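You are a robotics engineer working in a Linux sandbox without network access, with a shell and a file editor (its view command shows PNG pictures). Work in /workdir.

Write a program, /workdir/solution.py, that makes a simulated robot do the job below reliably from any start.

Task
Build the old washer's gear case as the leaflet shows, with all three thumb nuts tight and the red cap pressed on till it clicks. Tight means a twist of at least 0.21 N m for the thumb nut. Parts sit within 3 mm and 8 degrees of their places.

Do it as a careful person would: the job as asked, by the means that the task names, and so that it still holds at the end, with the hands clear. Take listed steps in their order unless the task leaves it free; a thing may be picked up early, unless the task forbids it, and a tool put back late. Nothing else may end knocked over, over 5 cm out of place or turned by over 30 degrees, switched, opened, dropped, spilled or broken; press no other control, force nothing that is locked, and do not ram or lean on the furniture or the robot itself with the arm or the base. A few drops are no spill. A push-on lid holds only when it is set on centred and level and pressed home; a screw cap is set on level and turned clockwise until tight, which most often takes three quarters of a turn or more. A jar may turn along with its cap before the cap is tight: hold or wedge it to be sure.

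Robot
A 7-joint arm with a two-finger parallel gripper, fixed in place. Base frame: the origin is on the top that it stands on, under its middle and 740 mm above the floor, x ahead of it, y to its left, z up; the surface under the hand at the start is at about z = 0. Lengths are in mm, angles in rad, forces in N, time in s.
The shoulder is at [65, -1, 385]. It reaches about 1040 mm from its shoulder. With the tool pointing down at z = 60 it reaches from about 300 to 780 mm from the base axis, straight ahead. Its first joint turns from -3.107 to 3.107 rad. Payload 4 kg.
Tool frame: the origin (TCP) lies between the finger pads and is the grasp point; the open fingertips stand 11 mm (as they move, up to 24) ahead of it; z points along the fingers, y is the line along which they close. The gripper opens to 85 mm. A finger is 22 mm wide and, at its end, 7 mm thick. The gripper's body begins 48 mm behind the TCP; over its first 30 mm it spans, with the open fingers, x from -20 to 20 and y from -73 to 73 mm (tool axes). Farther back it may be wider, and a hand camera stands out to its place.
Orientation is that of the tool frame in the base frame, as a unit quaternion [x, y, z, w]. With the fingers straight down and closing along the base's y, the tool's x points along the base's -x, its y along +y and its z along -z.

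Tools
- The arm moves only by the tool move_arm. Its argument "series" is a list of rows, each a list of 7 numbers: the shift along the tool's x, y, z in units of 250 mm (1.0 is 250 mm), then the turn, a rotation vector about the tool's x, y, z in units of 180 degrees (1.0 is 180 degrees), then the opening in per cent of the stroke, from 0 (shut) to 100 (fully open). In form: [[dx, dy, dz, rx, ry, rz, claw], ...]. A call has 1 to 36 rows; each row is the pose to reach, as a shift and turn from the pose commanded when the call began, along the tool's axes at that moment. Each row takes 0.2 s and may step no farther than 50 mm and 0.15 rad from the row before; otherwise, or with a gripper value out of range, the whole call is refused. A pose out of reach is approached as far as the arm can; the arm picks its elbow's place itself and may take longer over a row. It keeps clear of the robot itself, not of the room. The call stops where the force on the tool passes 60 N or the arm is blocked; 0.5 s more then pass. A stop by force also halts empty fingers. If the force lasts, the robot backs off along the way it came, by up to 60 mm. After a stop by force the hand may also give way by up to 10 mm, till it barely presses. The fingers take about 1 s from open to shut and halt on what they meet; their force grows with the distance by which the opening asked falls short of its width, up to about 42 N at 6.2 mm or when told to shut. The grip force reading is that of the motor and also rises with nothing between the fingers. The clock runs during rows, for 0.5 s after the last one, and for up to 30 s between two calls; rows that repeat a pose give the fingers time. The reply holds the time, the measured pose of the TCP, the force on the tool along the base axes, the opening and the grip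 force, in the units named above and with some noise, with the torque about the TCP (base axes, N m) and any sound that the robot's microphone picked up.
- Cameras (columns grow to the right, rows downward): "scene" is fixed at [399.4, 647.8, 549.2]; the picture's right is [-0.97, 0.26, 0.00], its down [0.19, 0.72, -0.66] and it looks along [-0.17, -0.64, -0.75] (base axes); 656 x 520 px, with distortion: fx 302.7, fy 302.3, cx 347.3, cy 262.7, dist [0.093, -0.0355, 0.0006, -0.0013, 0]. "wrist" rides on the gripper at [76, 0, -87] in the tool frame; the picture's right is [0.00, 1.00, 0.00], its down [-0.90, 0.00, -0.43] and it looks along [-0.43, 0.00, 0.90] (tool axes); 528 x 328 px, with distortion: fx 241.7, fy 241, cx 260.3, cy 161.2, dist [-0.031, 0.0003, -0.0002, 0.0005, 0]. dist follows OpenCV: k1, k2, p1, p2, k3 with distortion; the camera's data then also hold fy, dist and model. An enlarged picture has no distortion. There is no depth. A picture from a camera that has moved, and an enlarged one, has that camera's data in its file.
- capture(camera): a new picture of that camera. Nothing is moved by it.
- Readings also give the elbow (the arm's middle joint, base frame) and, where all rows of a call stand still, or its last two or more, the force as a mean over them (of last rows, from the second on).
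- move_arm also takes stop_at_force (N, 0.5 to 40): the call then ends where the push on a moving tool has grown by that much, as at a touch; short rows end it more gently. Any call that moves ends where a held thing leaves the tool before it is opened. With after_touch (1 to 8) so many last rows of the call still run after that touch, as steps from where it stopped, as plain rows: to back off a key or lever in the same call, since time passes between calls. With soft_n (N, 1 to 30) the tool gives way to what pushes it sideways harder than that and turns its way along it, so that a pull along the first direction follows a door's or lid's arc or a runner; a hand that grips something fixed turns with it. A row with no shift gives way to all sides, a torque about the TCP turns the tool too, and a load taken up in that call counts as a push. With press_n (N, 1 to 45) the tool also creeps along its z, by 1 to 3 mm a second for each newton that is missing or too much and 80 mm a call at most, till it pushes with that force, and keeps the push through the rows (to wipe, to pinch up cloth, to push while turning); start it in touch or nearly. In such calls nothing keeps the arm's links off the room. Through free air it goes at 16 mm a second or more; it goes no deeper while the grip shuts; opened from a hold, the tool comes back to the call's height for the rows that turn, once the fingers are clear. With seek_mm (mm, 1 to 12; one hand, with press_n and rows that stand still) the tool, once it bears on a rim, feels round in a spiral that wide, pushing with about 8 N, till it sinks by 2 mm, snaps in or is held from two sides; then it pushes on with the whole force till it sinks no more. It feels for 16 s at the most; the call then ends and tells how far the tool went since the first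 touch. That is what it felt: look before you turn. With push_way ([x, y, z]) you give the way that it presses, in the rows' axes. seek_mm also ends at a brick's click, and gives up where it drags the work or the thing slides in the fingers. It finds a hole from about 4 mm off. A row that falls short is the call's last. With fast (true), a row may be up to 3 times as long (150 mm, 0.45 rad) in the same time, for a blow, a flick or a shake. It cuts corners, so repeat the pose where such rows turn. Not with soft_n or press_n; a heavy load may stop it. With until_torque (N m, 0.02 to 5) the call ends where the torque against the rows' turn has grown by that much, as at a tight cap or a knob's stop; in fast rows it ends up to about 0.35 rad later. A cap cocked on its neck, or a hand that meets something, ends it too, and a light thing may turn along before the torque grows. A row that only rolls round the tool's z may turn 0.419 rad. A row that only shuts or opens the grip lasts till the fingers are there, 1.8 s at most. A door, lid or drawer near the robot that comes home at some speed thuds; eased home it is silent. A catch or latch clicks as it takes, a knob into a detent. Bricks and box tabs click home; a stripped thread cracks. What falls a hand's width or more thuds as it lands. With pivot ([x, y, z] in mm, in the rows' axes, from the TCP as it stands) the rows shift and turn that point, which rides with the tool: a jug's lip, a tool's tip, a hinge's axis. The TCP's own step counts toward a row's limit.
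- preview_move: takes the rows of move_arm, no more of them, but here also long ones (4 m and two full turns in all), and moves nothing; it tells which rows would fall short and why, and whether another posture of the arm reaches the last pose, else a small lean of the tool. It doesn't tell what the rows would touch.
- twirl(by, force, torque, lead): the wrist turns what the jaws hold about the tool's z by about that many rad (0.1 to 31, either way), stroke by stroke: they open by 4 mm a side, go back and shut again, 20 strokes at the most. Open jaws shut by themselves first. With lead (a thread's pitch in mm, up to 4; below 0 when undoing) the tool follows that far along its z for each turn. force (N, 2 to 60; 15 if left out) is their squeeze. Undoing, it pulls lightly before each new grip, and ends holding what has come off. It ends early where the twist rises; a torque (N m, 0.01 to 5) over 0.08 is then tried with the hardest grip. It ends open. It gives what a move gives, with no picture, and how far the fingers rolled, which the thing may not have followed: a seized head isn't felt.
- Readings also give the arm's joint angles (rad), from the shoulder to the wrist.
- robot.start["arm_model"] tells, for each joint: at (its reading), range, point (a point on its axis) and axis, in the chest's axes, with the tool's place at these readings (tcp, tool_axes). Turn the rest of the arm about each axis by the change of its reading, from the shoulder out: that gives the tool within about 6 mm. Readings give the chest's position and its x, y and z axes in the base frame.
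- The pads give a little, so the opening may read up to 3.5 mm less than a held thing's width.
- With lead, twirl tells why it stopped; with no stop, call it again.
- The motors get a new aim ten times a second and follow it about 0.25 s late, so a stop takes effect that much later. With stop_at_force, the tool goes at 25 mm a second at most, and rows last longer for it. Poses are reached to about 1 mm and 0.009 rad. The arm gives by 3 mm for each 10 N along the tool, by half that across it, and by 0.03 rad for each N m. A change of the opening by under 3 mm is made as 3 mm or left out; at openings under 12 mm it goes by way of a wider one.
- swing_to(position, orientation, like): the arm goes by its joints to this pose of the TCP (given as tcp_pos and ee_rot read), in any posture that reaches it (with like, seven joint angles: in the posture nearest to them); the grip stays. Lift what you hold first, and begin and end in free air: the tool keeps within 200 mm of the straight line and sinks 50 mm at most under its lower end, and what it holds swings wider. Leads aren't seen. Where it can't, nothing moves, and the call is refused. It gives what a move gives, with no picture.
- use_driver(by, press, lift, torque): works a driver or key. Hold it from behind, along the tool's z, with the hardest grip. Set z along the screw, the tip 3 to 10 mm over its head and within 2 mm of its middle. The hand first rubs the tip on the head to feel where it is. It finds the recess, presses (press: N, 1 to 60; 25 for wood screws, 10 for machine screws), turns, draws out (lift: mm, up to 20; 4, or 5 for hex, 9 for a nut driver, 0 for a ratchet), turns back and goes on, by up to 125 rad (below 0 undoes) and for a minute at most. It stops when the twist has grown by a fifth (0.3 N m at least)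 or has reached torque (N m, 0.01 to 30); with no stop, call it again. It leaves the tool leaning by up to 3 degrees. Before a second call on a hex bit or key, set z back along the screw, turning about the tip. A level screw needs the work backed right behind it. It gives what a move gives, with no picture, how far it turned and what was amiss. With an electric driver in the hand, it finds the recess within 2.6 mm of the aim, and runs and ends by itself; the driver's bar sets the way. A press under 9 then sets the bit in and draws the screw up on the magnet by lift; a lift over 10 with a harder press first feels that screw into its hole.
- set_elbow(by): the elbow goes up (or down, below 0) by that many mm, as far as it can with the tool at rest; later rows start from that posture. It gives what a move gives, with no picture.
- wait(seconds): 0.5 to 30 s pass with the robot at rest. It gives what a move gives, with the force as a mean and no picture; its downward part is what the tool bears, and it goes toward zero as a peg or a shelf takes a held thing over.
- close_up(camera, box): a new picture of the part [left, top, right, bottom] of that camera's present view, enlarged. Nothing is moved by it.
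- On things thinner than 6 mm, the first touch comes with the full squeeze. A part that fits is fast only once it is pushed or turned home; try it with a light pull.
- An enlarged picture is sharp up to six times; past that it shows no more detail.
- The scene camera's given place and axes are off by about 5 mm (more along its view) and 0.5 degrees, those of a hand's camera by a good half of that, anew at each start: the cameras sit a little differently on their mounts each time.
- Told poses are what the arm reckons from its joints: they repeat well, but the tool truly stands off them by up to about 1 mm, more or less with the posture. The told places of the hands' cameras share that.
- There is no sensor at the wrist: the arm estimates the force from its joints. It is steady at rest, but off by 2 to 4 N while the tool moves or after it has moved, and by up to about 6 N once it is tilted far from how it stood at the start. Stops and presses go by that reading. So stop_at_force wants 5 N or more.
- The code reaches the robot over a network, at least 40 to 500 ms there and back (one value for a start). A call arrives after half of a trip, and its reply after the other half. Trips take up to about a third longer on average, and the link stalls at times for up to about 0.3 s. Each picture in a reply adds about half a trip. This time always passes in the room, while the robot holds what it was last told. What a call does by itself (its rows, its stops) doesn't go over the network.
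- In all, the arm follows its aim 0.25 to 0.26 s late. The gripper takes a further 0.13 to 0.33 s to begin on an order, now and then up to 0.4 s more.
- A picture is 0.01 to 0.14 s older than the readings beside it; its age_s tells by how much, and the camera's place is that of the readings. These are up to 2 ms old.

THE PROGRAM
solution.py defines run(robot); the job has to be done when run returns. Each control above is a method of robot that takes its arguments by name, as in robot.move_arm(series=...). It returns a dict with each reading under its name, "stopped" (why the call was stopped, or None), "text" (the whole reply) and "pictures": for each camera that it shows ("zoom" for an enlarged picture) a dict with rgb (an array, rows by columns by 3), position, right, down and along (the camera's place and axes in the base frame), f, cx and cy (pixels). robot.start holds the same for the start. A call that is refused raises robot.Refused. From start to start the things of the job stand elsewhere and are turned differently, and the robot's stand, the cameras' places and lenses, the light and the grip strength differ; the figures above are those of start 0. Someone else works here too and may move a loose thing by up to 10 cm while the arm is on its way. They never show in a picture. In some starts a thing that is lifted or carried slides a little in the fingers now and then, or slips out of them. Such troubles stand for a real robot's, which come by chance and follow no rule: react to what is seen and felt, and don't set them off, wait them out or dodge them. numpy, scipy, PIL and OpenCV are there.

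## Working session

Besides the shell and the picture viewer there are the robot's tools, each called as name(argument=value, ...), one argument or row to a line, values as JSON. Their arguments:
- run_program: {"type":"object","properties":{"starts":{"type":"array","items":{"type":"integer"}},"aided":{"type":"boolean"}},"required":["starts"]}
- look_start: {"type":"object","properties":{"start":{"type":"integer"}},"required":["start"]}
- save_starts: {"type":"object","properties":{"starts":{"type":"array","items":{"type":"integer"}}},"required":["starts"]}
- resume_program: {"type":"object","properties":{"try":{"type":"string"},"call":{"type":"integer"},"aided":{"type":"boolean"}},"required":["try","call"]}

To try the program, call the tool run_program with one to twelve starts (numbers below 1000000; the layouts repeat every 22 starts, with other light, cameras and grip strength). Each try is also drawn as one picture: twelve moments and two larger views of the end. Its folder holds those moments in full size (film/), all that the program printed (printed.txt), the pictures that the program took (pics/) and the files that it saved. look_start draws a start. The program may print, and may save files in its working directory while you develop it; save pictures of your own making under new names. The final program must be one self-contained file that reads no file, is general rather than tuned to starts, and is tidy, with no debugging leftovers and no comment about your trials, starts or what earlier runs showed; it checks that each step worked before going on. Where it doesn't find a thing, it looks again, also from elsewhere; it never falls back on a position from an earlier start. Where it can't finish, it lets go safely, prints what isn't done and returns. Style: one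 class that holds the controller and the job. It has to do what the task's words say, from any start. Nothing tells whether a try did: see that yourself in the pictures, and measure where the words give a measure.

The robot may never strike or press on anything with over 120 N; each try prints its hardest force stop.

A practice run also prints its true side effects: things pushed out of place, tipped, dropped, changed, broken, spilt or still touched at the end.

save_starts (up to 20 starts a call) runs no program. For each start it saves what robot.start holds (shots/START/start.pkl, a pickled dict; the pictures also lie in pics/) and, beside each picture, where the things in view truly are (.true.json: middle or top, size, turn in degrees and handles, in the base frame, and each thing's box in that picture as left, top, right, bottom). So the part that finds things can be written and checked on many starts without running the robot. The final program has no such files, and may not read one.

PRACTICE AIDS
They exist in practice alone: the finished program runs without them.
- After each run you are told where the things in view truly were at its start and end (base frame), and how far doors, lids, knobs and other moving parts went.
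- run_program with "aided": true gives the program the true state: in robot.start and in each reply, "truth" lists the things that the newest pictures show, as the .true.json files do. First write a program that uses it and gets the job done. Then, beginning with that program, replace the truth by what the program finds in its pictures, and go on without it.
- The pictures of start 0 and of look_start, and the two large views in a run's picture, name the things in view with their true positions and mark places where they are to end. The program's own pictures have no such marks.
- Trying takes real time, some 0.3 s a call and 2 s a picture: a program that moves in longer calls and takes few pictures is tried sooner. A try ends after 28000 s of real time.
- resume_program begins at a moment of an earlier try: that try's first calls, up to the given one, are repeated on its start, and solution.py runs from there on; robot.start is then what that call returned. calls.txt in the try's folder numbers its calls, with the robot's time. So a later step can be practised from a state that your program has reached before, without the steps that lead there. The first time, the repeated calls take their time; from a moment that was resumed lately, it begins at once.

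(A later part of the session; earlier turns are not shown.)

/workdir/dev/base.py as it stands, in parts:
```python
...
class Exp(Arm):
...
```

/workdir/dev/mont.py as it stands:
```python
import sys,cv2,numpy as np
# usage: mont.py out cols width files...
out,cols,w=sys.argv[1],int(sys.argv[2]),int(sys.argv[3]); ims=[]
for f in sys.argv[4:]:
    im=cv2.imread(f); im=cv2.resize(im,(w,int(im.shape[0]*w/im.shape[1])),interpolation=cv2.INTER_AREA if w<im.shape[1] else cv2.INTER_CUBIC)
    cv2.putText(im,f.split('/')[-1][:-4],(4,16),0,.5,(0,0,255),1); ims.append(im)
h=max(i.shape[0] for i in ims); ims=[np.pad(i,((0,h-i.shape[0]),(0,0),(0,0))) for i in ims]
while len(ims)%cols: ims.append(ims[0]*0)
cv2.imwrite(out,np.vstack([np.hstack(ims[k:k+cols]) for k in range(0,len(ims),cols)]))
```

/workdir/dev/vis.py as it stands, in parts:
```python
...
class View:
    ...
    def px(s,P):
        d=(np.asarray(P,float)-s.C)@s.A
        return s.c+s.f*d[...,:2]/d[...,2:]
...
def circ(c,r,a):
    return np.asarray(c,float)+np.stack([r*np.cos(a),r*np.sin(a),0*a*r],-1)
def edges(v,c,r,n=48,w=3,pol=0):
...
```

View /workdir/start0/pics/000_scene.png

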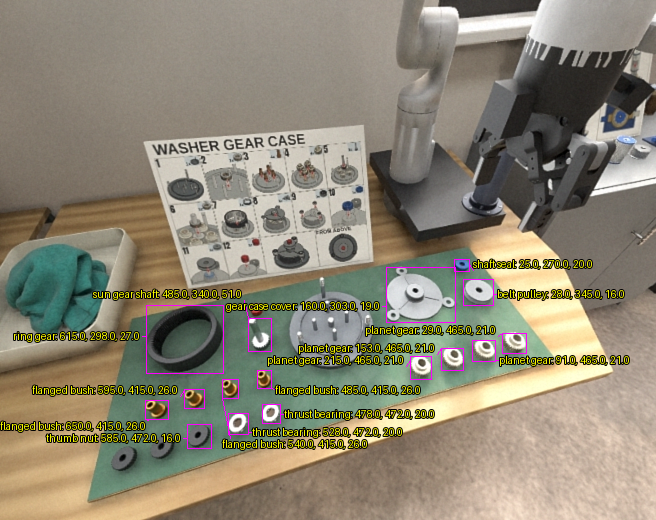

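```bash
cd /workdir; python dev/mont.py /tmp/m.png 3 528 runs/008_start3/cap_{pre,held,over,rel,pushed,done}.png; cat runs/008_start3/log.txt | tail -32 | cut -c1-260; cat shots/0/pics/*scene*.true.json | head -c 3000
```

```text
152 [490. 270.  58.] err [0.5 0.6 0. ] [0.    0.    0.007] F [-0.7, 0.1, 3.0] T [0.0, -0.23, 0.2] gap 32.5 0.1 None t 181.2  
snap cap_pre 153
154 [490.  270.   36.3] err [-0.5 -0.1 -0.5] [0.    0.003 0.007] F [0.4, -1.0, 2.6] T [0.12, 0.1, -0.05] gap 32.5 0.1 None t 183.3 {'stop_at_force': 10} 
155 [490.  270.   36.3] err [-0.5  0.  -0.2] [ 0.     0.003 -0.001] F [-0.2, -0.8, 3.2] T [0.01, -0.01, -0.01] gap 22.1 40.0 None t 185.3  ['mean force: [-0.12, -0.85, 3.09]']
held [ 0.   0.  14.1]
156 [490. 270. 170.] err [-0.5  0.6  0.4] [ 0.     0.003 -0.001] F [-0.7, -0.5, 0.4] T [0.05, -0.18, -0.07] gap 22.1 39.0 None t 186.8  
snap cap_held 157
== put cap
158 [489.9 270.1 170.1] err [-0.2  0.4 -0.3] [ 0.     0.002 -0.001] F [-0.7, -0.4, 0.6] T [0.03, -0.18, -0.07] gap 22.1 39.1 None t 188.0  ['mean force: [-0.76, -0.41, 0.56]']
159 [350. 345. 160.] err [ 0.  -0.1 -0.3] [-0.003  0.    -0.003] F [-1.5, 2.0, 0.5] T [-0.29, -0.33, -0.07] gap 22.1 39.2 None t 189.5  
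160 [350.  345.  148.1] err [ 0.  -0.7 -0.3] [ 0.     0.003 -0.003] F [-1.9, 0.6, 2.7] T [-0.04, -0.24, 0.18] gap 22.1 39.5 None t 190.6  
snap cap_over 161
z 115 is 117.0 xy [ 0.5 -0.1] F [-2.9, 0.1, 5.9] [-0.15, -0.44, -0.11] 22.1 39.6 None  []
z 112 is 117.2 xy [0.9 0.6] F [-3.8, -1.0, 12.2] [-0.16, -0.39, -0.1] 22.1 39.4 None  []
== push cap
164 [350.  344.9 140.1] err [1.  0.6 5.1] [ 0.     0.002 -0.002] F [-1.9, -0.2, 1.1] T [-0.02, -0.52, -0.1] gap 23.5 0.2 None t 194.8  ['mean force: [-1.96, -0.25, 1.26]']
165 [350.  345.  158.2] err [ 0.5  0.  -0.7] [-0.    -0.001 -0.002] F [-2.4, 0.0, 1.9] T [0.0, -0.5, -0.13] gap 23.5 0.1 None t 195.7  
snap cap_rel 166
167 [350.1 345.  158.1] err [ 0.3  0.1 -1.1] [0.    0.002 0.007] F [-2.5, -0.1, 2.5] T [-0.01, -0.49, -0.06] gap 0.0 32.3 None t 197.3  ['mean force: [-2.43, -0.05, 2.31]']
z 128 is 127.4 xy [-0.2  0.3] F [-1.3, -0.5, 0.5] [-0.07, -0.32, 0.03] 0.0 32.0 None  []
z 124 is 123.8 xy [-0.2 -0.1] F [-1.3, -0.5, 0.7] [0.01, -0.31, 0.08] 0.0 32.2 None  []
z 120 is 119.8 xy [0.2 0.1] F [-1.9, -0.8, 0.7] [0.02, -0.46, -0.08] 0.0 31.9 None  []
z 116 is 116.8 xy [0.1 0.1] F [-1.9, -1.5, 3.1] [0.2, -0.33, -0.03] 0.0 29.8 None  []
z 112 is 116.7 xy [0.4 0.4] F [-3.3, -3.1, 11.6] [0.16, -0.28, -0.07] 0.0 29.7 None  []
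z 108 is 116.6 xy [0.5 0.4] F [-4.5, -4.1, 19.6] [0.11, -0.25, -0.03] 0.0 28.9 None  []
z 104 is 116.3 xy [0.8 0.7] F [-5.7, -6.0, 28.0] [0.07, -0.19, -0.03] 0.0 30.3 None  []
z 100 is 116.2 xy [1. 1.] F [-6.1, -8.3, 36.2] [0.01, -0.18, 0.0] 0.0 30.1 None  []
snap cap_pushed 176
snap cap_spushed 177
178 [350. 345. 175.] err [-0.1  0.4 -0.6] [ 0.003 -0.001  0.007] F [-0.8, 0.7, 2.8] T [0.0, -0.27, -0.29] gap 0.0 31.9 None t 208.0  
snap cap_done 179
snap cap_sdone 180
{"time_s": 0.0, "things": [{"name": "thrust bearing", "centre": [478.0, 472.0, 20.0], "size": [26.0, 26.0, 10.0], "yaw": -180.0, "tilt": 0, "foot_top_z": [15.0, 25.0], "box": [262, 404, 280, 423]}, {"name": "thrust bearing", "centre": [528.0, 472.0, 20.0], "size": [26.0, 26.0, 10.0], "yaw": -180.0, "tilt": 0, "foot_top_z": [15.0, 25.0], "box": [228, 413, 248, 434]}, {"name": "flanged bush", "centre": [485.0, 415.0, 26.0], "size": [20.0, 20.0, 36.0], "yaw": -180.0, "tilt": 0, "foot_top_z": [8.0, 44.0], "box": [257, 370, 271, 388]}, {"name": "planet gear", "centre": [215.0, 465.0, 21.0], "size": [32.0, 32.0, 26.0], "yaw": -180.0, "tilt": 0, "foot_top_z": [8.0, 34.0], "box": [410, 356, 431, 379]}, {"name": "flanged bush", "centre": [540.0, 415.0, 26.0], "size": [20.0, 20.0, 36.0], "yaw": -180.0, "tilt": 0, "foot_top_z": [8.0, 44.0], "box": [222, 379, 238, 398]}, {"name": "planet gear", "centre": [153.0, 465.0, 21.0], "size": [32.0, 32.0, 26.0], "yaw": -180.0, "tilt": 0, "foot_top_z": [8.0, 34.0], "box": [441, 348, 463, 370]}, {"name": "flanged bush", "centre": [595.0, 415.0, 26.0], "size": [20.0, 20.0, 36.0], "yaw": -180.0, "tilt": 0, "foot_top_z": [8.0, 44.0], "box": [184, 389, 204, 408]}, {"name": "planet gear", "centre": [91.0, 465.0, 21.0], "size": [32.0, 32.0, 26.0], "yaw": -180.0, "tilt": 0, "foot_top_z":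 [8.0, 34.0], "box": [472, 340, 495, 361]}, {"name": "flanged bush", "centre": [650.0, 415.0, 26.0], "size": [20.0, 20.0, 36.0], "yaw": -180.0, "tilt": 0, "foot_top_z": [8.0, 44.0], "box": [145, 400, 168, 419]}, {"name": "planet gear", "centre": [29.0, 465.0, 21.0], "size": [32.0, 32.0, 26.0], "yaw": -180.0, "tilt": 0, "foot_top_z": [8.0, 34.0], "box": [502, 333, 526, 353]}, {"name": "sun gear shaft", "centre": [485.0, 340.0, 51.0], "size": [29.0, 29.0, 85.0], "yaw": -180.0, "tilt": 0, "foot_top_z": [8.0, 93.0], "box": [248, 318, 271, 351]}, {"name": "ring gear", "centre": [615.0, 298.0, 27.0], "size": [116.0, 116.0, 38.0], "yaw": -180.0, "tilt": 0, "foot_top_z": [8.0, 46.0], "box": [146, 305, 223, 373]}, {"name": "gear case cover", "centre": [160.0, 303.0, 19.0], "size": [149.0, 144.0, 21.0], "yaw": 180.0, "tilt": 0, "foot_top_z": [8.0, 29.0], "box": [386, 267, 455, 322]}, {"name": "shaft seal", "centre": [25.0, 270.0, 20.0], "size": [30.0, 30.0, 10.0], "yaw": -180.0, "tilt": 0, "foot_top_z": [15.0, 25.0], "box": [454, 259, 469, 271]}, {"name": "belt pulley", "centre": [28.0, 345.0, 16.0], "size": [56.0, 56.0, 16.0], "yaw": -180.0, "tilt": 0, "foot_top_z": [8.0, 24.0], "box": [463, 279, 493, 305]}, {"name": "thumb nut", "centre": [585.0, 472.0, 16.0], "size": [28.0, 28.0, 16.0], "yaw": -180.0, "tilt": 0, "foot_top_z": [8.0, 24.0], "box": [187, 424, 211, 448]}]}
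```

View /tmp/m.png

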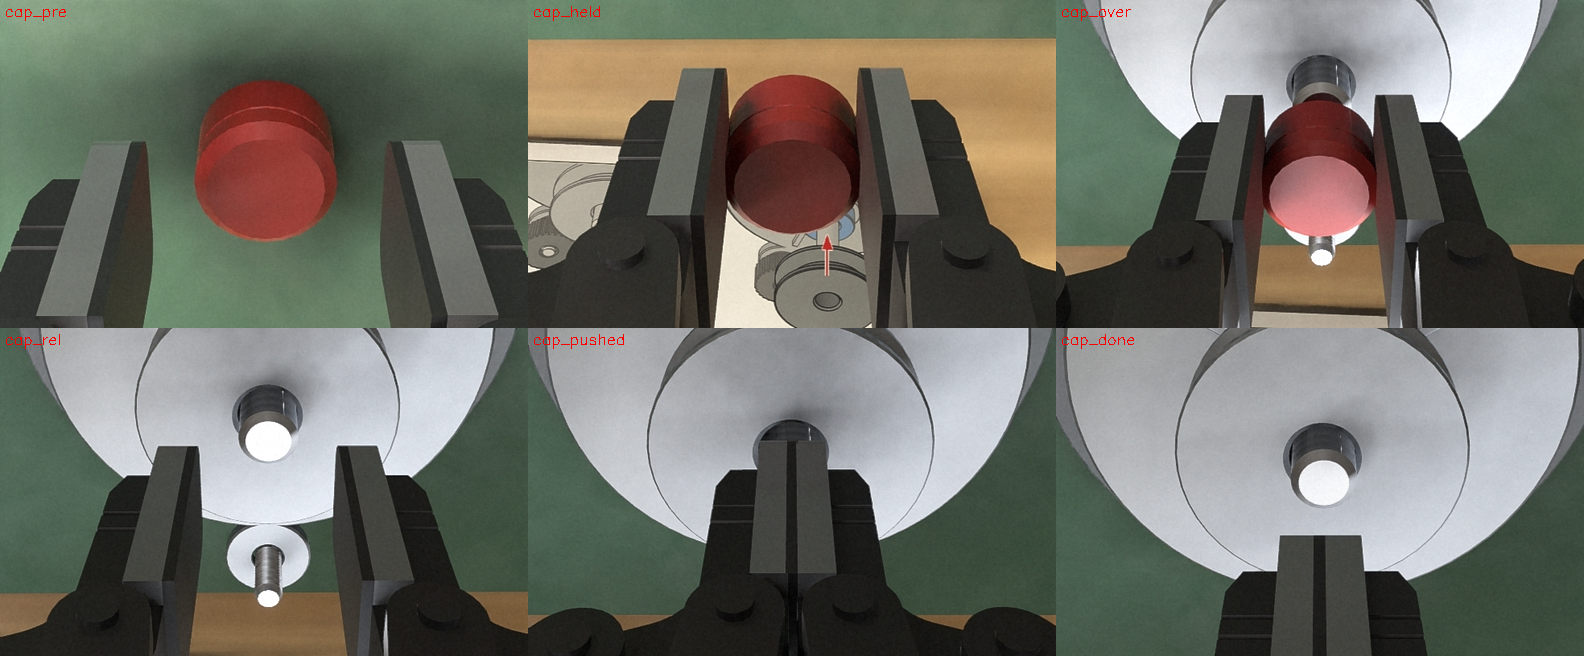

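```bash
cd /workdir; ls runs/002_start0 runs/002_start0/pics runs/003_start0 runs/003_start0/pics runs/005_start0 | head -120; cat runs/008_start3/printed.txt | head -20; cat runs/008_start6/log.txt | tail -22 | cut -c1-220
```

```text
runs/002_start0:
calls.txt
film
film.png
pics
printed.txt
solution.py

runs/002_start0/pics:
000_scene.json
000_scene.png
000_wrist.json
000_wrist.png
001_zoom.json
001_zoom.png
002_zoom.json
002_zoom.png
003_zoom.json
003_zoom.png
004_zoom.json
004_zoom.png
005_zoom.json
005_zoom.png
006_zoom.json
006_zoom.png

runs/003_start0:
calls.txt
film
film.png
pics
printed.txt
solution.py

runs/003_start0/pics:
000_scene.json
000_scene.png
000_wrist.json
000_wrist.png
008_wrist.json
008_wrist.png
009_zoom.json
009_zoom.png
013_wrist.json
013_wrist.png
014_zoom.json
014_zoom.png
018_wrist.json
018_wrist.png
019_zoom.json
019_zoom.png
025_zoom.json
025_zoom.png
030_zoom.json
030_zoom.png
035_zoom.json
035_zoom.png
040_zoom.json
040_zoom.png
044_zoom.json
044_zoom.png
049_zoom.json
049_zoom.png
054_zoom.json
054_zoom.png
059_zoom.json
059_zoom.png
064_zoom.json
064_zoom.png

runs/005_start0:
base0.pkl
base0.png
base1.pkl
base1.png
base2.pkl
base2.png
base3.pkl
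base3.png
base4.pkl
base4.png
base5.pkl
base5.png
base6.pkl
base6.png
basez0.pkl
basez0.png
basez1.pkl
basez1.png
basez2.pkl
basez2.png
basez3.pkl
basez3.png
basez4.pkl
basez4.png
basez5.pkl
basez5.png
basez6.pkl
basez6.png
bearing0.pkl
bearing0.png
bearing1.pkl
bearing1.png
bush0.pkl
bush0.png
bush1.pkl
bush1.png
calls.txt
cap0.pkl
cap0.png
cap1.pkl
cap1.png
cover0.pkl
cover0.png
cover1.pkl
cover1.png
film
film.png
fs0.pkl
fs0.png
158 [350.  344.8 148.2] err [-0.1  0.4 -0.9] [ 0.003 -0.     0.   ] F [-1.5, 0.8, 0.8] T [-0.1, -0.29, -0.07] gap 22.0 32.0 None t 196.7  
snap cap_over 159
z 115 is 117.2 xy [0.3 0.5] F [-2.2, -1.7, 6.2] [0.03, -0.25, 0.02] 22.0 31.6 None  []
z 112 is 117.0 xy [0.4 0.9] F [-2.8, -1.2, 11.8] [-0.06, -0.21, 0.02] 22.0 31.6 None  []
== push cap
162 [350.  344.8 140.2] err [0.4 1.  5.2] [0.001 0.001 0.   ] F [-1.7, -0.4, 0.3] T [0.06, -0.27, 0.0] gap 24.0 0.0 None t 201.2  ['mean force: [-1.72, -0.35, 0.65]']
163 [350.  345.  158.2] err [-0.3 -0.7 -1.9] [ 0.002 -0.    -0.   ] F [-3.2, 1.2, -1.8] T [-0.07, -0.52, -0.1] gap 24.0 0.1 None t 202.2  ['heard: thud, thud, thud']
snap cap_rel 164
165 [350.  344.9 157.9] err [-0.4 -0.4 -0.9] [0.001 0.001 0.   ] F [-3.6, 1.6, -2.1] T [-0.18, -0.67, -0.11] gap 0.0 33.5 None t 204.1  ['mean force: [-3.48, 1.54, -1.99]']
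z 128 is 127.4 xy [-0.1 -0.3] F [-1.8, 0.6, -0.1] [0.1, -0.42, 0.03] 0.0 33.9 None  []
z 124 is 124.0 xy [-0.2 -0.2] F [-2.5, 0.2, -0.1] [0.23, -0.45, 0.05] 0.0 33.6 None  []
z 120 is 120.0 xy [-0.2 -0.2] F [-1.6, 0.8, -1.0] [0.17, -0.3, 0.05] 0.0 33.3 None  []
z 116 is 116.2 xy [-0.1  0.1] F [-0.8, 1.1, -1.0] [0.0, -0.19, 0.06] 0.0 33.4 None  []
z 112 is 111.4 xy [ 0.1 -0.2] F [-1.0, 0.5, -0.1] [0.05, -0.15, -0.03] 0.0 33.4 None  []
z 108 is 108.2 xy [ 0.3 -0.1] F [-1.4, 0.9, 0.8] [-0.15, -0.21, 0.05] 0.0 33.6 None  []
z 104 is 103.1 xy [ 0.5 -0.4] F [-2.0, 0.9, -0.2] [-0.07, -0.33, 0.02] 0.0 33.9 None  []
z 100 is 101.6 xy [ 0.2 -0.1] F [-1.8, -0.6, 3.3] [-0.12, -0.4, 0.01] 0.0 34.1 None  []
snap cap_pushed 174
snap cap_spushed 175
176 [350. 345. 175.] err [ 0.1 -0.2 -0.5] [ 0.002 -0.    -0.   ] F [-2.4, -0.3, -0.6] T [-0.09, -0.58, -0.07] gap 0.0 33.9 None t 215.9  
snap cap_done 177
snap cap_sdone 178
```

```bash
cd /workdir; python dev/mont.py /tmp/m.png 3 528 runs/003_start0/pics/0{25,30,35,40,44,49,54,59,64}_zoom.png
```

```text
(no output)
```

View /tmp/m.png

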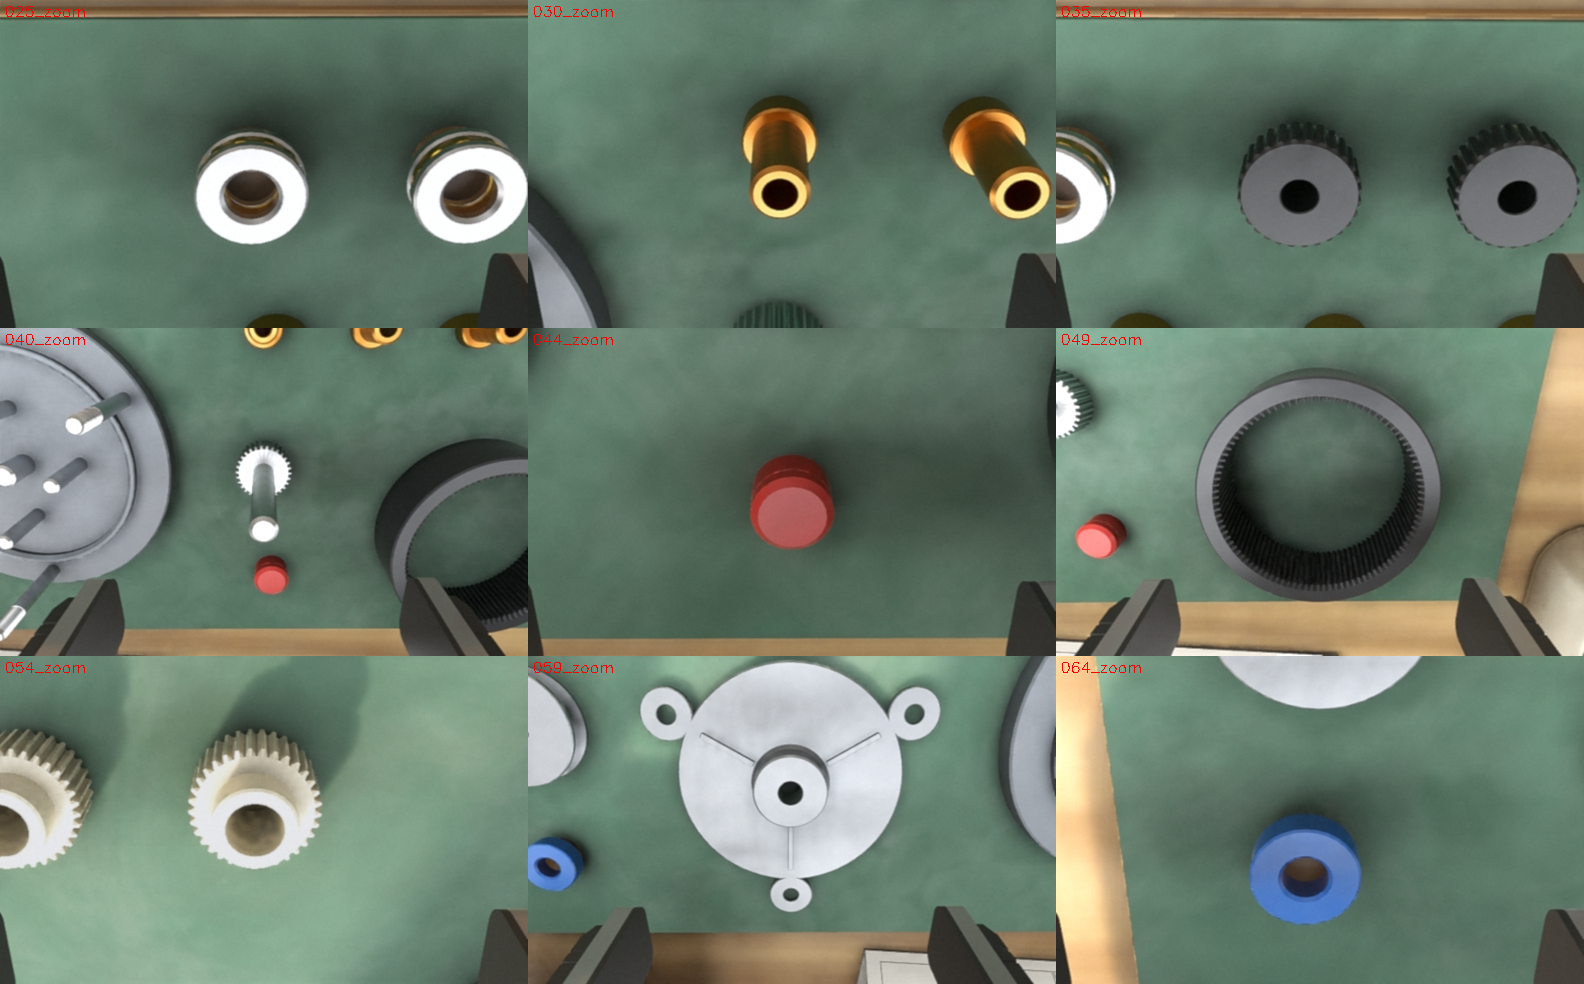

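```bash
cd /workdir; python dev/mont.py /tmp/m.png 3 600 runs/002_start0/pics/00{1,2,3,4,5,6}_zoom.png
```

```text
(no output)
```

View /tmp/m.png

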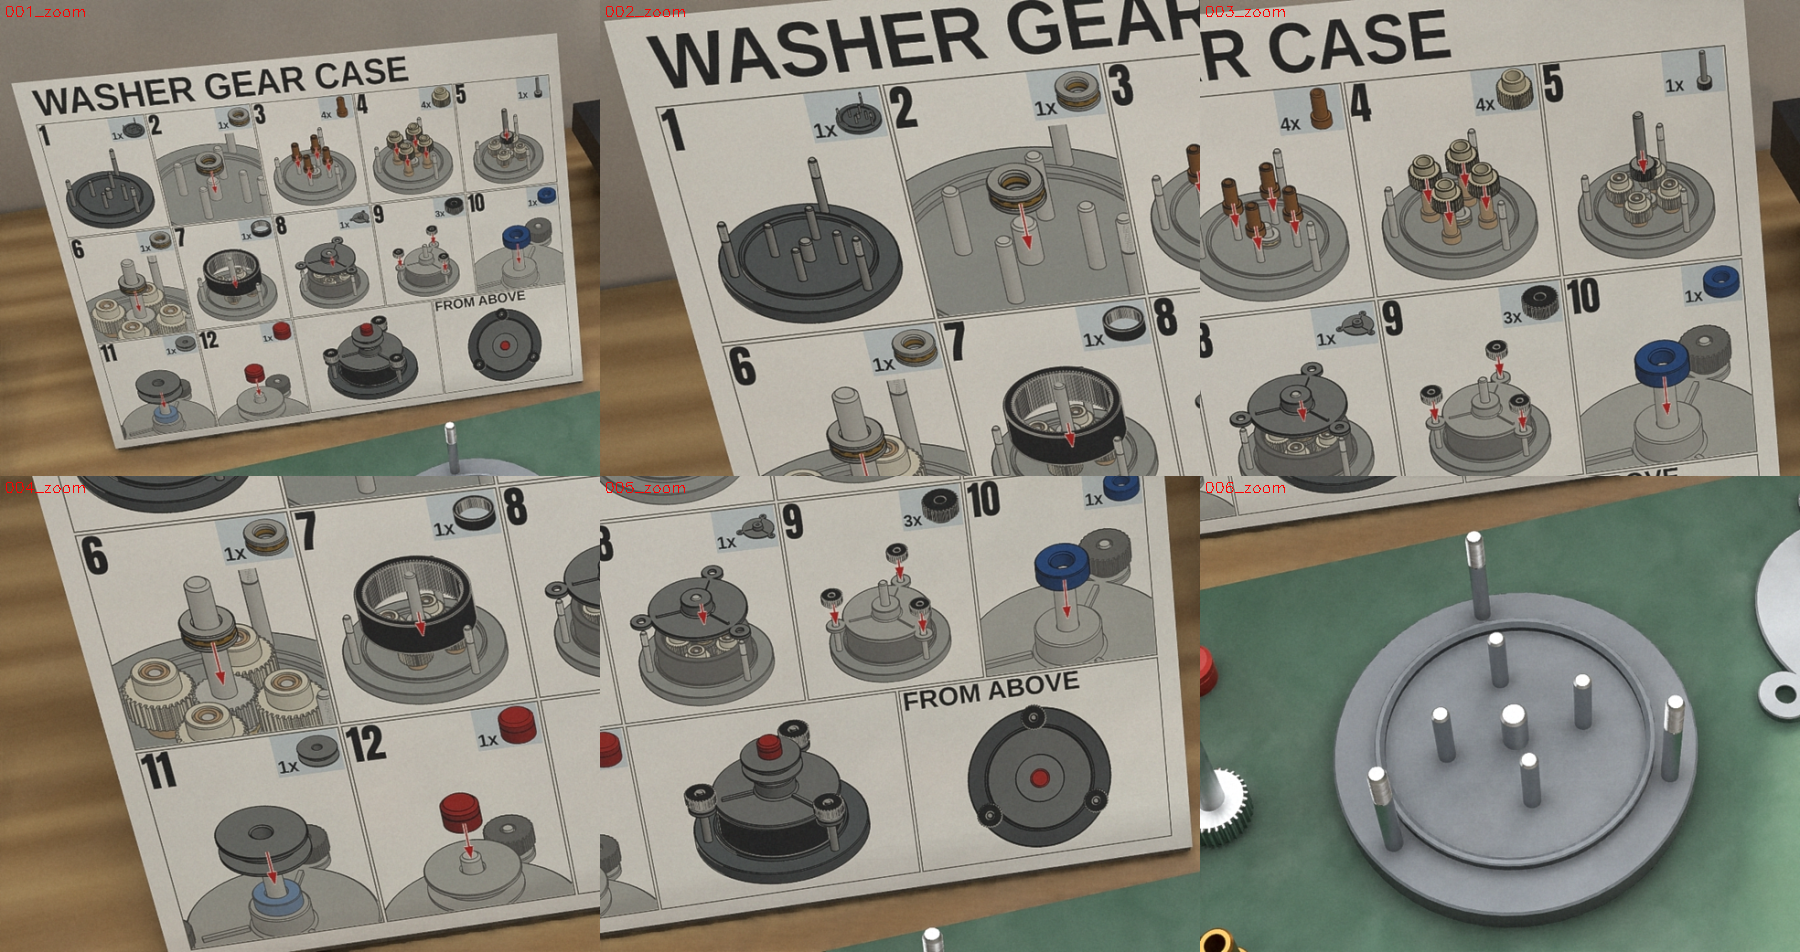

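```bash
cd /workdir; cat > solution.py <<'E'
import sys,os
sys.path.insert(0,'/workdir/dev')
from base import *
def run(robot):
    a=Exp(robot); a.scene=q=robot.start['pictures']['scene']
    for at in ([490,270,16],[350,345,30],[660,472,16]):
        c,al,ri,dn,f,cx,cy=q['position'],q['along'],q['right'],q['down'],q['f'],q['cx'],q['cy']
        d=np.array(at)-c; z=d@al; u=cx+f*(d@ri)/z; v=cy+f*(d@dn)/z
        r=robot.close_up(camera='scene',box=[int(u-40),int(v-32),int(u+40),int(v+32)])
        print(r['truth'])
    print(robot.start.keys()); print(robot.start['pictures']['wrist'].keys()); print({k:v for k,v in robot.start['pictures']['wrist'].items() if k!='rgb'})
E
```

```text
(no output)
```

run_program(
  starts=[0],
  aided=true,
)

```text
start 0: the program ran to its end; ended at 1 s after 3 calls; force stops 0; side effects: none; picture: runs/009_start0/film.png
truly, at the start (base frame, mm): thrust bearing middle [478.0, 472.0, 20.0], turned -180.0 degrees; thrust bearing middle [528.0, 472.0, 20.0], turned -180.0 degrees; flanged bush middle [485.0, 415.0, 26.0], turned -180.0 degrees; planet gear middle [215.0, 465.0, 21.0], turned -180.0 degrees; flanged bush middle [540.0, 415.0, 26.0], turned -180.0 degrees; planet gear middle [153.0, 465.0, 21.0], turned -180.0 degrees; flanged bush middle [595.0, 415.0, 26.0], turned -180.0 degrees; planet gear middle [91.0, 465.0, 21.0], turned -180.0 degrees; flanged bush middle [650.0, 415.0, 26.0], turned -180.0 degrees; planet gear middle [29.0, 465.0, 21.0], turned -180.0 degrees; sun gear shaft middle [485.0, 340.0, 51.0], turned -180.0 degrees; ring gear middle [615.0, 298.0, 27.0], turned -180.0 degrees; gear case cover middle [160.0, 303.0, 19.0], turned 180.0 degrees; shaft seal middle [25.0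, 270.0, 20.0], turned -180.0 degrees; belt pulley middle [28.0, 345.0, 16.0], turned -180.0 degrees; thumb nut middle [585.0, 472.0, 16.0], turned -180.0 degrees
truly, at the end (base frame, mm): thrust bearing middle [478.0, 472.0, 20.0], turned -180.0 degrees; thrust bearing middle [528.0, 472.0, 20.0], turned -180.0 degrees; flanged bush middle [485.0, 415.0, 26.0], turned -180.0 degrees; planet gear middle [215.0, 465.0, 21.0], turned -180.0 degrees; flanged bush middle [540.0, 415.0, 26.0], turned -180.0 degrees; planet gear middle [153.0, 465.0, 21.0], turned -180.0 degrees; flanged bush middle [595.0, 415.0, 26.0], turned -180.0 degrees; planet gear middle [91.0, 465.0, 21.0], turned -180.0 degrees; flanged bush middle [650.0, 415.0, 26.0], turned -180.0 degrees; planet gear middle [29.0, 465.0, 21.0], turned -180.0 degrees; sun gear shaft middle [485.0, 340.0, 51.0], turned -180.0 degrees; ring gear middle [615.0, 298.0, 27.0], turned -180.0 degrees; gear case cover middle [160.0, 303.0, 19.0], turned 180.0 degrees; shaft seal middle [25.0, 270.0, 20.0], turned -180.0 degrees; belt pulley middle [28.0, 345.0, 16.0], turned -180.0 degrees; thumb nut middle [585.0, 472.0, 16.0], turned -180.0 degrees
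0, 36.0], 'yaw': -180.0, 'tilt': 0, 'foot_top_z': [8.0, 44.0]}, {'name': 'planet gear', 'centre': [215.0, 465.0, 21.0], 'size': [32.0, 32.0, 26.0], 'yaw': -180.0, 'tilt': 0, 'foot_top_z': [8.0, 34.0]}, {'name': 'flanged bush', 'centre': [540.0, 415.0, 26.0], 'size': [20.0, 20.0, 36.0], 'yaw': -180.0, 'tilt': 0, 'foot_top_z': [8.0, 44.0]}, {'name': 'planet gear', 'centre': [153.0, 465.0, 21.0], 'size': [32.0, 32.0, 26.0], 'yaw': -180.0, 'tilt': 0, 'foot_top_z': [8.0, 34.0]}, {'name': 'flanged bush', 'centre': [595.0, 415.0, 26.0], 'size': [20.0, 20.0, 36.0], 'yaw': -180.0, 'tilt': 0, 'foot_top_z': [8.0, 44.0]}, {'name': 'planet gear', 'centre': [91.0, 465.0, 21.0], 'size': [32.0, 32.0, 26.0], 'yaw': -180.0, 'tilt': 0, 'foot_top_z': [8.0, 34.0]}, {'name': 'flanged bush', 'centre': [650.0, 415.0, 26.0], 'size': [20.0, 20.0, 36.0], 'yaw': -180.0, 'tilt': 0, 'foot_top_z': [8.0, 44.0]}, {'name': 'planet gear', 'centre': [29.0, 465.0, 21.0], 'size': [32.0, 32.0, 26.0], 'yaw': -180.0, 'tilt': 0, 'foot_top_z': [8.0, 34.0]}, {'name': 'sun gear shaft', 'centre': [485.0, 340.0, 51.0], 'size': [29.0, 29.0, 85.0], 'yaw': -180.0, 'tilt': 0, 'foot_top_z': [8.0, 93.0]}, {'name': 'ring gear', 'centre': [615.0, 298.0, 27.0], 'size': [116.0, 116.0, 38.0], 'yaw': -180.0, 'tilt': 0, 'foot_top_z': [8.0, 46.0]}, {'name': 'gear case cover', 'centre': [160.0, 303.0, 19.0], 'size': [149.0, 144.0, 21.0], 'yaw': 180.0, 'tilt': 0, 'foot_top_z': [8.0, 29.0]}, {'name': 'shaft seal', 'centre': [25.0, 270.0, 20.0], 'size': [30.0, 30.0, 10.0], 'yaw': -180.0, 'tilt': 0, 'foot_top_z': [15.0, 25.0]}, {'name': 'belt pulley', 'centre': [28.0, 345.0, 16.0], 'size': [56.0, 56.0, 16.0], 'yaw': -180.0, 'tilt': 0, 'foot_top_z': [8.0, 24.0]}, {'name': 'thumb nut', 'centre': [585.0, 472.0, 16.0], 'size': [28.0, 28.0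, 16.0], 'yaw': -180.0, 'tilt': 0, 'foot_top_z': [8.0, 24.0]}]
dict_keys(['stopped', 'text', 't', 'tcp_pos', 'ee_rot', 'force', 'ft_torque', 'finger_gap', 'finger_force', 'joint angles', 'elbow', 'chest position', 'chest axes', 'truth', 'pictures', 'arm_model'])
dict_keys(['position', 'right', 'down', 'along', 'f', 'cx', 'cy', 'fy', 'dist', 'model', 'age_s', 'rgb'])
{'position': array([ 67. , 412.1, 417.6]), 'right': array([0.004 , 1.    , 0.0021]), 'down': array([ 0.9034, -0.0045,  0.4288]), 'along': array([ 4.288e-01,  2.000e-04, -9.034e-01]), 'f': 241.7, 'cx': 260.3, 'cy': 161.2, 'fy': 241.0, 'dist': array([-0.031 ,  0.0003, -0.0002,  0.0005,  0.    ]), 'model': 'radial', 'age_s': 0.046}
```

```bash
cd /workdir; ls /tmp/cal0.npy; ls runs/005_start0/*.pkl | xargs -n1 basename | tr '\n' ' '; cat > /tmp/capfit.py <<'E'
import sys; sys.path.insert(0,'/workdir/dev')
from vis import *
cal=np.load('/tmp/cal0.npy')
vs=[View(f'/workdir/runs/005_start0/cap{i}.pkl',cal) for i in (0,1)]
for v in vs: print(v.C.round(1),v.A[:,2].round(2),v.f)
best=[]
for z in np.arange(20,30,.5):
  x=np.array([490,270,9.5])
  for it in range(4):
    E=[edges(v,[x[0],x[1],z],x[2],48,6 if it<2 else 3) for v in vs]
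    def res(x): return np.concatenate([np.sum((v.px(circ([x[0],x[1],z],x[2],e[0]))-e[1])*e[2],1) for v,e in zip(vs,E)])
    s=least_squares(res,x,loss='cauchy',f_scale=.5); x=s.x
  print(z,x.round(2),round(s.cost,1),len(s.fun))
E
python /tmp/capfit.py; python dev/mont.py /tmp/m.png 2 800 runs/005_start0/cap{0,1}.png
```

```text
/tmp/cal0.npy
base0.pkl base1.pkl base2.pkl base3.pkl base4.pkl base5.pkl base6.pkl basez0.pkl basez1.pkl basez2.pkl basez3.pkl basez4.pkl basez5.pkl basez6.pkl bearing0.pkl bearing1.pkl bush0.pkl bush1.pkl cap0.pkl cap1.pkl cover0.pkl cover1.pkl fs0.pkl fs100.pkl fs15.pkl fs35.pkl fs65.pkl fw0.pkl fw100.pkl fw15.pkl fw35.pkl fw65.pkl nut0.pkl nut1.pkl planet0.pkl planet1.pkl pulley0.pkl pulley1.pkl ring0.pkl ring1.pkl seal0.pkl seal1.pkl sun0.pkl sun1.pkl top.pkl top_l.pkl top_r.pkl [491.3 263.1 129.4] [ 0.   -0.02 -1.  ] 947.9
[489.1 378.3 199. ] [ 0.01 -0.54 -0.84] 1435.7
20.0 [489.88 268.37   9.13] 4.3 20
20.5 [489.9  269.23   9.79] 2.5 13
21.0 [490.15 268.36   9.36] 4.1 24
21.5 [490.02 268.68   9.29] 4.4 23
22.0 [490.31 268.54   9.76] 4.1 27
22.5 [490.39 268.96   9.6 ] 3.1 23
23.0 [490.24 269.06   9.8 ] 4.5 28
23.5 [490.29 269.45   9.67] 3.6 26
24.0 [490.32 269.77   9.64] 3.6 25
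24.5 [490.31 269.43  10.22] 5.2 27
25.0 [490.07 269.83  10.11] 3.9 24
25.5 [490.19 270.11  10.13] 4.7 27
26.0 [490.14 270.63   9.92] 5.3 27
26.5 [490.03 268.58   9.68] 4.8 26
27.0 [489.94 268.84   9.69] 3.5 25
27.5 [489.86 269.2    9.59] 3.3 24
28.0 [490.21 269.2    9.97] 4.3 29
28.5 [490.28 268.79  10.59] 2.4 52
29.0 [489.91 269.76   9.86] 4.7 27
29.5 [490.26 269.42  10.53] 2.6 52
```

View /tmp/m.png

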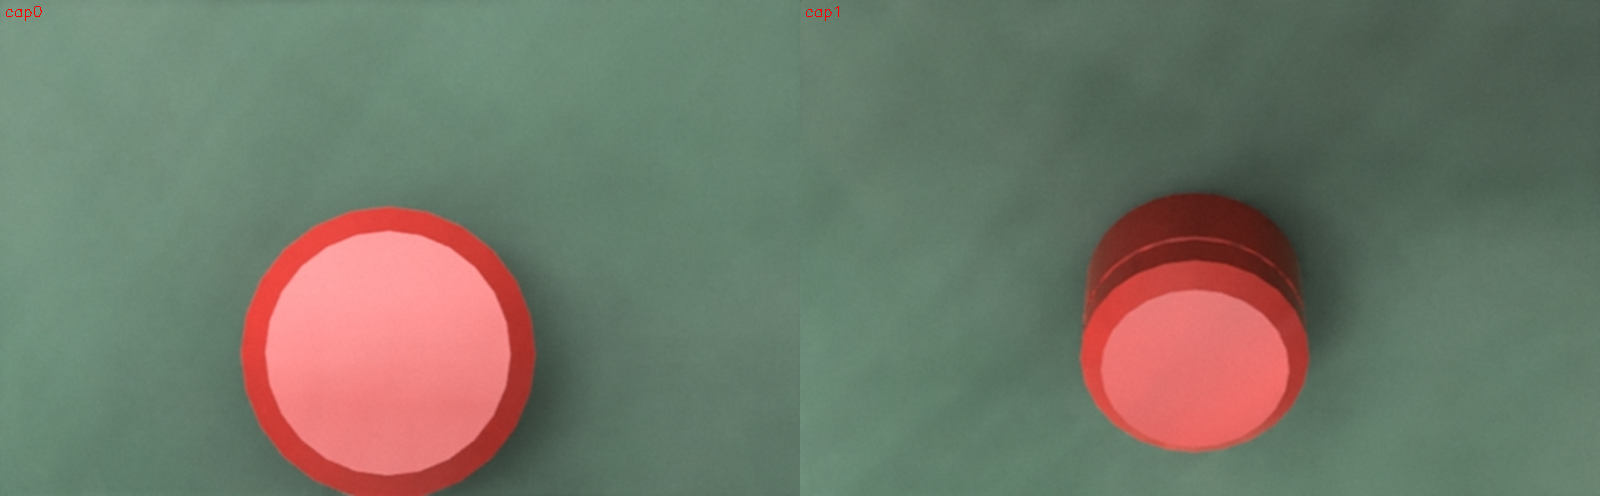

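```bash
cd /workdir; cat > /tmp/capfit.py <<'E'
import sys; sys.path.insert(0,'/workdir/dev')
from vis import *
cal=np.load('/tmp/cal0.npy')
vs=[View(f'/workdir/runs/005_start0/cap{i}.pkl',cal) for i in (0,1)]
for z in range(20,32,1):
    print(z,vs[0].at([256.4,233],z).round(1),vs[1].at([260.7,242.9],z).round(1), (vs[0].at([256.4+80.9,233],z)-vs[0].at([256.4,233],z)).round(2), (vs[1].at([260.7+62,242.9],z)-vs[1].at([260.7,242.9],z)).round(2))
print(vs[1].at([260.7,194*.66],8),vs[1].at([260.7,238*.66],18),vs[1].at([260.7,261*.66],24))
E
python /tmp/capfit.py
```

```text
20 [490.2 264.6  20. ] [490.4 262.3  20. ] [9.33 0.05 0.  ] [9.21 0.02 0.  ]
21 [490.2 264.6  21. ] [490.4 262.9  21. ] [9.25 0.05 0.  ] [9.16 0.02 0.  ]
22 [490.2 264.6  22. ] [490.4 263.6  22. ] [9.16 0.05 0.  ] [9.11 0.02 0.  ]
23 [490.3 264.6  23. ] [490.4 264.2  23. ] [9.08 0.04 0.  ] [9.06 0.02 0.  ]
24 [490.3 264.6  24. ] [490.4 264.9  24. ] [8.99 0.04 0.  ] [9.01 0.02 0.  ]
25 [490.3 264.5  25. ] [490.4 265.5  25. ] [8.91 0.04 0.  ] [8.96 0.02 0.  ]
26 [490.3 264.5  26. ] [490.4 266.2  26. ] [8.82 0.04 0.  ] [8.9  0.02 0.  ]
27 [490.3 264.5  27. ] [490.4 266.8  27. ] [8.74 0.04 0.  ] [8.85 0.02 0.  ]
28 [490.3 264.5  28. ] [490.4 267.5  28. ] [8.65 0.04 0.  ] [8.8  0.02 0.  ]
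29 [490.3 264.5  29. ] [490.4 268.1  29. ] [8.57 0.04 0.  ] [8.75 0.02 0.  ]
30 [490.3 264.5  30. ] [490.4 268.7  30. ] [8.48 0.04 0.  ] [8.7  0.02 0.  ]
31 [490.3 264.5  31. ] [490.4 269.4  31. ] [8.4  0.04 0.  ] [8.65 0.02 0.  ]
[490.41525156 275.12532606   8.        ] [490.37114256 275.76595561  18.        ] [490.3418377  276.71200232  24.        ]
```

```bash
cd /workdir; grep -n -B2 "left the tool" runs/00[678]*/log.txt | cut -c1-200 | sed -E 's/T \[[^]]*\] //'; echo; grep -A40 "== put nut" runs/008_start4/log.txt | cut -c1-420; python - <<'E'
import pickle
s=pickle.load(open('/workdir/shots/0/start.pkl','rb'))
print(s['arm_model']); print(s['text'])
E
```

```text
runs/006_start1/log.txt-97-81 [650.  415.   50.5] err [ 0.3  1.  -0.8] [-0.003  0.    -0.001] F [-0.7, 1.4, 0.6] gap 14.0 21.4 None t 107.9  ['mean force: [-0.63, 1.39, 0.6]']
runs/006_start1/log.txt-98-held [-1.   0.   5.7]
runs/006_start1/log.txt:99:82 [650. 415. 160.] err [-0.4  0.4 -0.8] [-0.003  0.    -0.001] F [1.1, 0.2, -0.8] gap 6.4 0.0 stopped in row 3: the held thing left the tool; the comm
--
runs/006_start3/log.txt-75-63 [595.  415.   50.5] err [0.  0.9 0.3] [-0.004 -0.001  0.   ] F [-0.6, 0.5, 3.4] gap 14.0 39.8 None t 87.8  ['mean force: [-0.61, 0.58, 3.44]']
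runs/006_start3/log.txt-76-held [-0.9  0.   6.8]
runs/006_start3/log.txt:77:64 [595. 415. 160.] err [-0.3 -0.3  0.4] [0.001 0.001 0.   ] F [-1.7, 1.0, 0.8] gap 0.0 1.3 stopped in row 3: the held thing left the tool; the comma
--
runs/007_start0/log.txt-10-9 [478. 472. 130.] err [-0.8 -0.1 -0.4] [-0.    -0.003  0.003] F [-1.3, 0.2, 0.0] gap 26.0 40.6 None t 12.6  
runs/007_start0/log.txt-11-snap bearing1_held 10
runs/007_start0/log.txt:12:11 [350.1 345.1 120. ] err [ 0.7  0.6 -0.1] [ 0.003 -0.003  0.003] F [0.5, -1.0, 0.0] gap 18.8 0.0 stopped in row 6: the held thing left the tool; the
--
runs/008_start1/log.txt-12-== put bearing1
runs/008_start1/log.txt-13-11 [478.1 472.1 120.1] err [0.1 0.2 0.3] [ 0.001 -0.004 -0.005] F [0.6, 0.7, -2.4] gap 26.0 24.6 None t 12.2  ['mean force: [0.58, 0.63, -2.4]']
runs/008_start1/log.txt:14:12 [350.4 345.4 110. ] err [72.3 70.7  5.4] [ 0.006 -0.01   0.437] F [0.8, 0.8, -0.8] gap 19.2 0.0 stopped in row 3: the held thing left the tool; the 
--
runs/008_start6/log.txt-8-8 [478. 472.  41.] err [0.2 0.4 0.2] [ 0.001 -0.001  0.   ] F [0.2, 0.7, -0.1] gap 26.0 24.2 None t 11.6  ['mean force: [0.29, 0.66, -0.13]']
runs/008_start6/log.txt-9-held [-0.4  0.  16.2]
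runs/008_start6/log.txt:10:9 [478. 472. 120.] err [-0.1  0.1  0.3] [ 0.003  0.006 -0.001] F [-1.4, 0.1, -2.9] gap 19.2 0.0 stopped in row 2: the held thing left the tool; the com
--
runs/008_start6/log.txt-37-snap bearing1_pushed 32
runs/008_start6/log.txt-38-snap bearing1_spushed 33
runs/008_start6/log.txt:39:34 [350. 345. 120.] err [  0.4  -0.4 -19.6] [-0.002  0.002 -0.002] F [-1.6, 0.3, -0.7] gap 12.8 0.1 stopped in row 2: the held thing left the tool; th

== put nut
57 [584.9 472.  139.8] err [ 0.2  0.1 -0.3] [-0.002  0.    -0.002] F [-0.7, 0.8, 1.4] T [-0.24, -0.18, 0.03] gap 27.9 31.9 None t 66.2  ['mean force: [-0.61, 0.9, 1.53]']
58 [411.5 380.8 130. ] err [ 0.8 -0.3 -0.2] [-0.003  0.    -0.003] F [-1.7, -0.2, 2.5] T [0.15, -0.14, -0.04] gap 27.9 31.9 None t 68.8  
59 [411.5 380.8 111. ] err [ 0.2 -0.5 -0.3] [-0.003  0.    -0.003] F [-1.7, -1.4, 1.1] T [0.17, -0.14, -0.06] gap 27.9 31.5 None t 70.6  
snap nut_over 60
z 81 is 80.6 xy [ 0.3 -0.6] F [-1.4, -0.2, 0.8] [-0.04, -0.12, 0.04] 27.9 32.2 None  []
z 79 is 78.5 xy [ 0.2 -0.4] F [-1.1, 0.4, 1.3] [0.09, -0.08, 0.11] 27.9 31.8 None  []
z 77 is 76.4 xy [ 0.3 -0.6] F [0.9, -0.1, 2.6] [0.14, 0.04, 0.18] 27.9 31.3 None  []
z 75 is 74.1 xy [ 0.4 -0.4] F [-0.8, -2.7, 2.6] [0.47, -0.14, 0.07] 27.9 31.9 None  []
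z 72 is 72.2 xy [ 0.5 -0.1] F [-1.0, 0.1, 2.5] [0.09, -0.2, 0.11] 27.9 31.2 None  []
z 69 is 72.1 xy [ 0.5 -0.1] F [-1.8, -1.3, 10.7] [0.03, -0.1, 0.08] 27.9 31.3 None  []
67 [411.5 380.7  95. ] err [ 0.5 -0.   3.1] [ 0.    -0.003  0.007] F [-2.2, -2.8, 10.7] T [0.09, -0.04, 0.07] gap 27.9 40.2 None t 77.8  ['mean force: [-2.26, -2.39, 10.71]']
snap nut_on 68
69 [411.6 380.7  95.5] err [-0.1 -0.7 -0.7] [-0.013 -0.006  1.91 ] F [-0.9, -1.0, 2.3] T [0.16, -0.07, 0.15] gap 41.6 0.0 None t 145.0 twirl ['mean force: [-0.72, -1.11, 1.38]', 'fingers rolled: 16.93', 'strokes: 6']
[1.279, 1.007, 0.782, 1.628, -0.871, 0.878, -2.95]
snap nut_tw0 70
71 [411.6 380.7  95.5] err [ 0.1 -0.3 -4.1] [-0.007  0.007  2.076] F [-0.2, -1.2, 1.0] T [0.1, 0.15, -0.1] gap 41.6 0.0 None t 205.8 twirl ['mean force: [-0.23, -1.48, 0.99]', 'fingers rolled: 12.392', 'strokes: 5']
[1.25, 1.0, 0.735, 1.614, -0.824, 0.866, -2.82]
snap nut_tw1 72
73 [411.6 380.7  95.5] err [ 0.2 -0.1 -4.8] [-0.004 -0.012 -1.907] F [-0.9, -2.6, 2.3] T [0.19, 0.02, -0.07] gap 41.6 0.0 None t 273.7 twirl ['mean force: [-0.75, -2.7, 1.98]', 'fingers rolled: 7.662', 'strokes: 7']
[1.065, 0.92, 0.398, 1.599, -0.468, 0.726, -0.787]
snap nut_tw2 74
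75 [411.6 380.7  95.5] err [ 1.  -0.7 -4.9] [-0.008 -0.019 -2.021] F [-1.2, -0.1, 0.4] T [-0.08, -0.16, 0.01] gap 41.2 0.0 the twist at the wrist rose to the torque asked for t 286.4 twirl ['mean force: [-0.91, -0.4, 0.5]', 'fingers rolled: 0.035', 'strokes: 2', 'stopped: the twist at the wrist rose to the torque asked for']
[1.08, 0.927, 0.426, 1.595, -0.492, 0.74, -0.885]
snap nut_tw3 76
{'at': [1.29119, 0.34104, -0.1028, 1.69576, 0.03735, 1.10636, 1.73381], 'range': [[-3.05433, 3.05433], [-2.19911, 2.19911], [-3.05433, 3.05433], [0.03491, 2.53073], [-3.05433, 3.05433], [-2.04204, 2.04204], [-3.05433, 3.05433]], 'point': [[60.0, 0.0, -128.3], [65.2, -1.5, 0.0], [90.7, 64.4, 198.3], [103.9, 133.2, 396.8], [128.3, 318.2, 303.7], [143.7, 411.6, 256.3], [143.4, 411.8, 88.8]], 'axis': [[0.0, 0.0, 1.0], [-0.9612, 0.2759, 0.0], [-0.0923, -0.3215, -0.9424], [-0.9828, 0.1815, 0.0343], [-0.1473, -0.882, 0.4476], [-0.9863, 0.1652, 0.001], [0.0009, -0.0005, 1.0]], 'slides': [False, False, False, False, False, False, False], 'tcp': [143.3, 411.8, -53.2], 'tool_axes': [[-1.0, 0.003, 0.0009], [0.003, 1.0, 0.0005], [-0.0009, 0.0005, -1.0]]}
t: 0.0
tcp_pos: [143.3, 411.8, 331.6]
ee_rot: [0.002, 1.0, 0.0, -0.001]
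force: [0.0, 0.0, 0.0]
ft_torque: [0.0, 0.0, 0.0]
finger_gap: 85.1
finger_force: 0.1
joint angles: [1.292, 0.34, -0.103, 1.696, 0.037, 1.107, 1.733]
elbow: [103.9, 133.2, 781.9]
chest position: [-0.0, 0.1, 385.0]
chest axes: [[1.0, 0.0, 0.0], [0.0, 1.0, 0.0], [0.0, 0.0, 1.0]]
```

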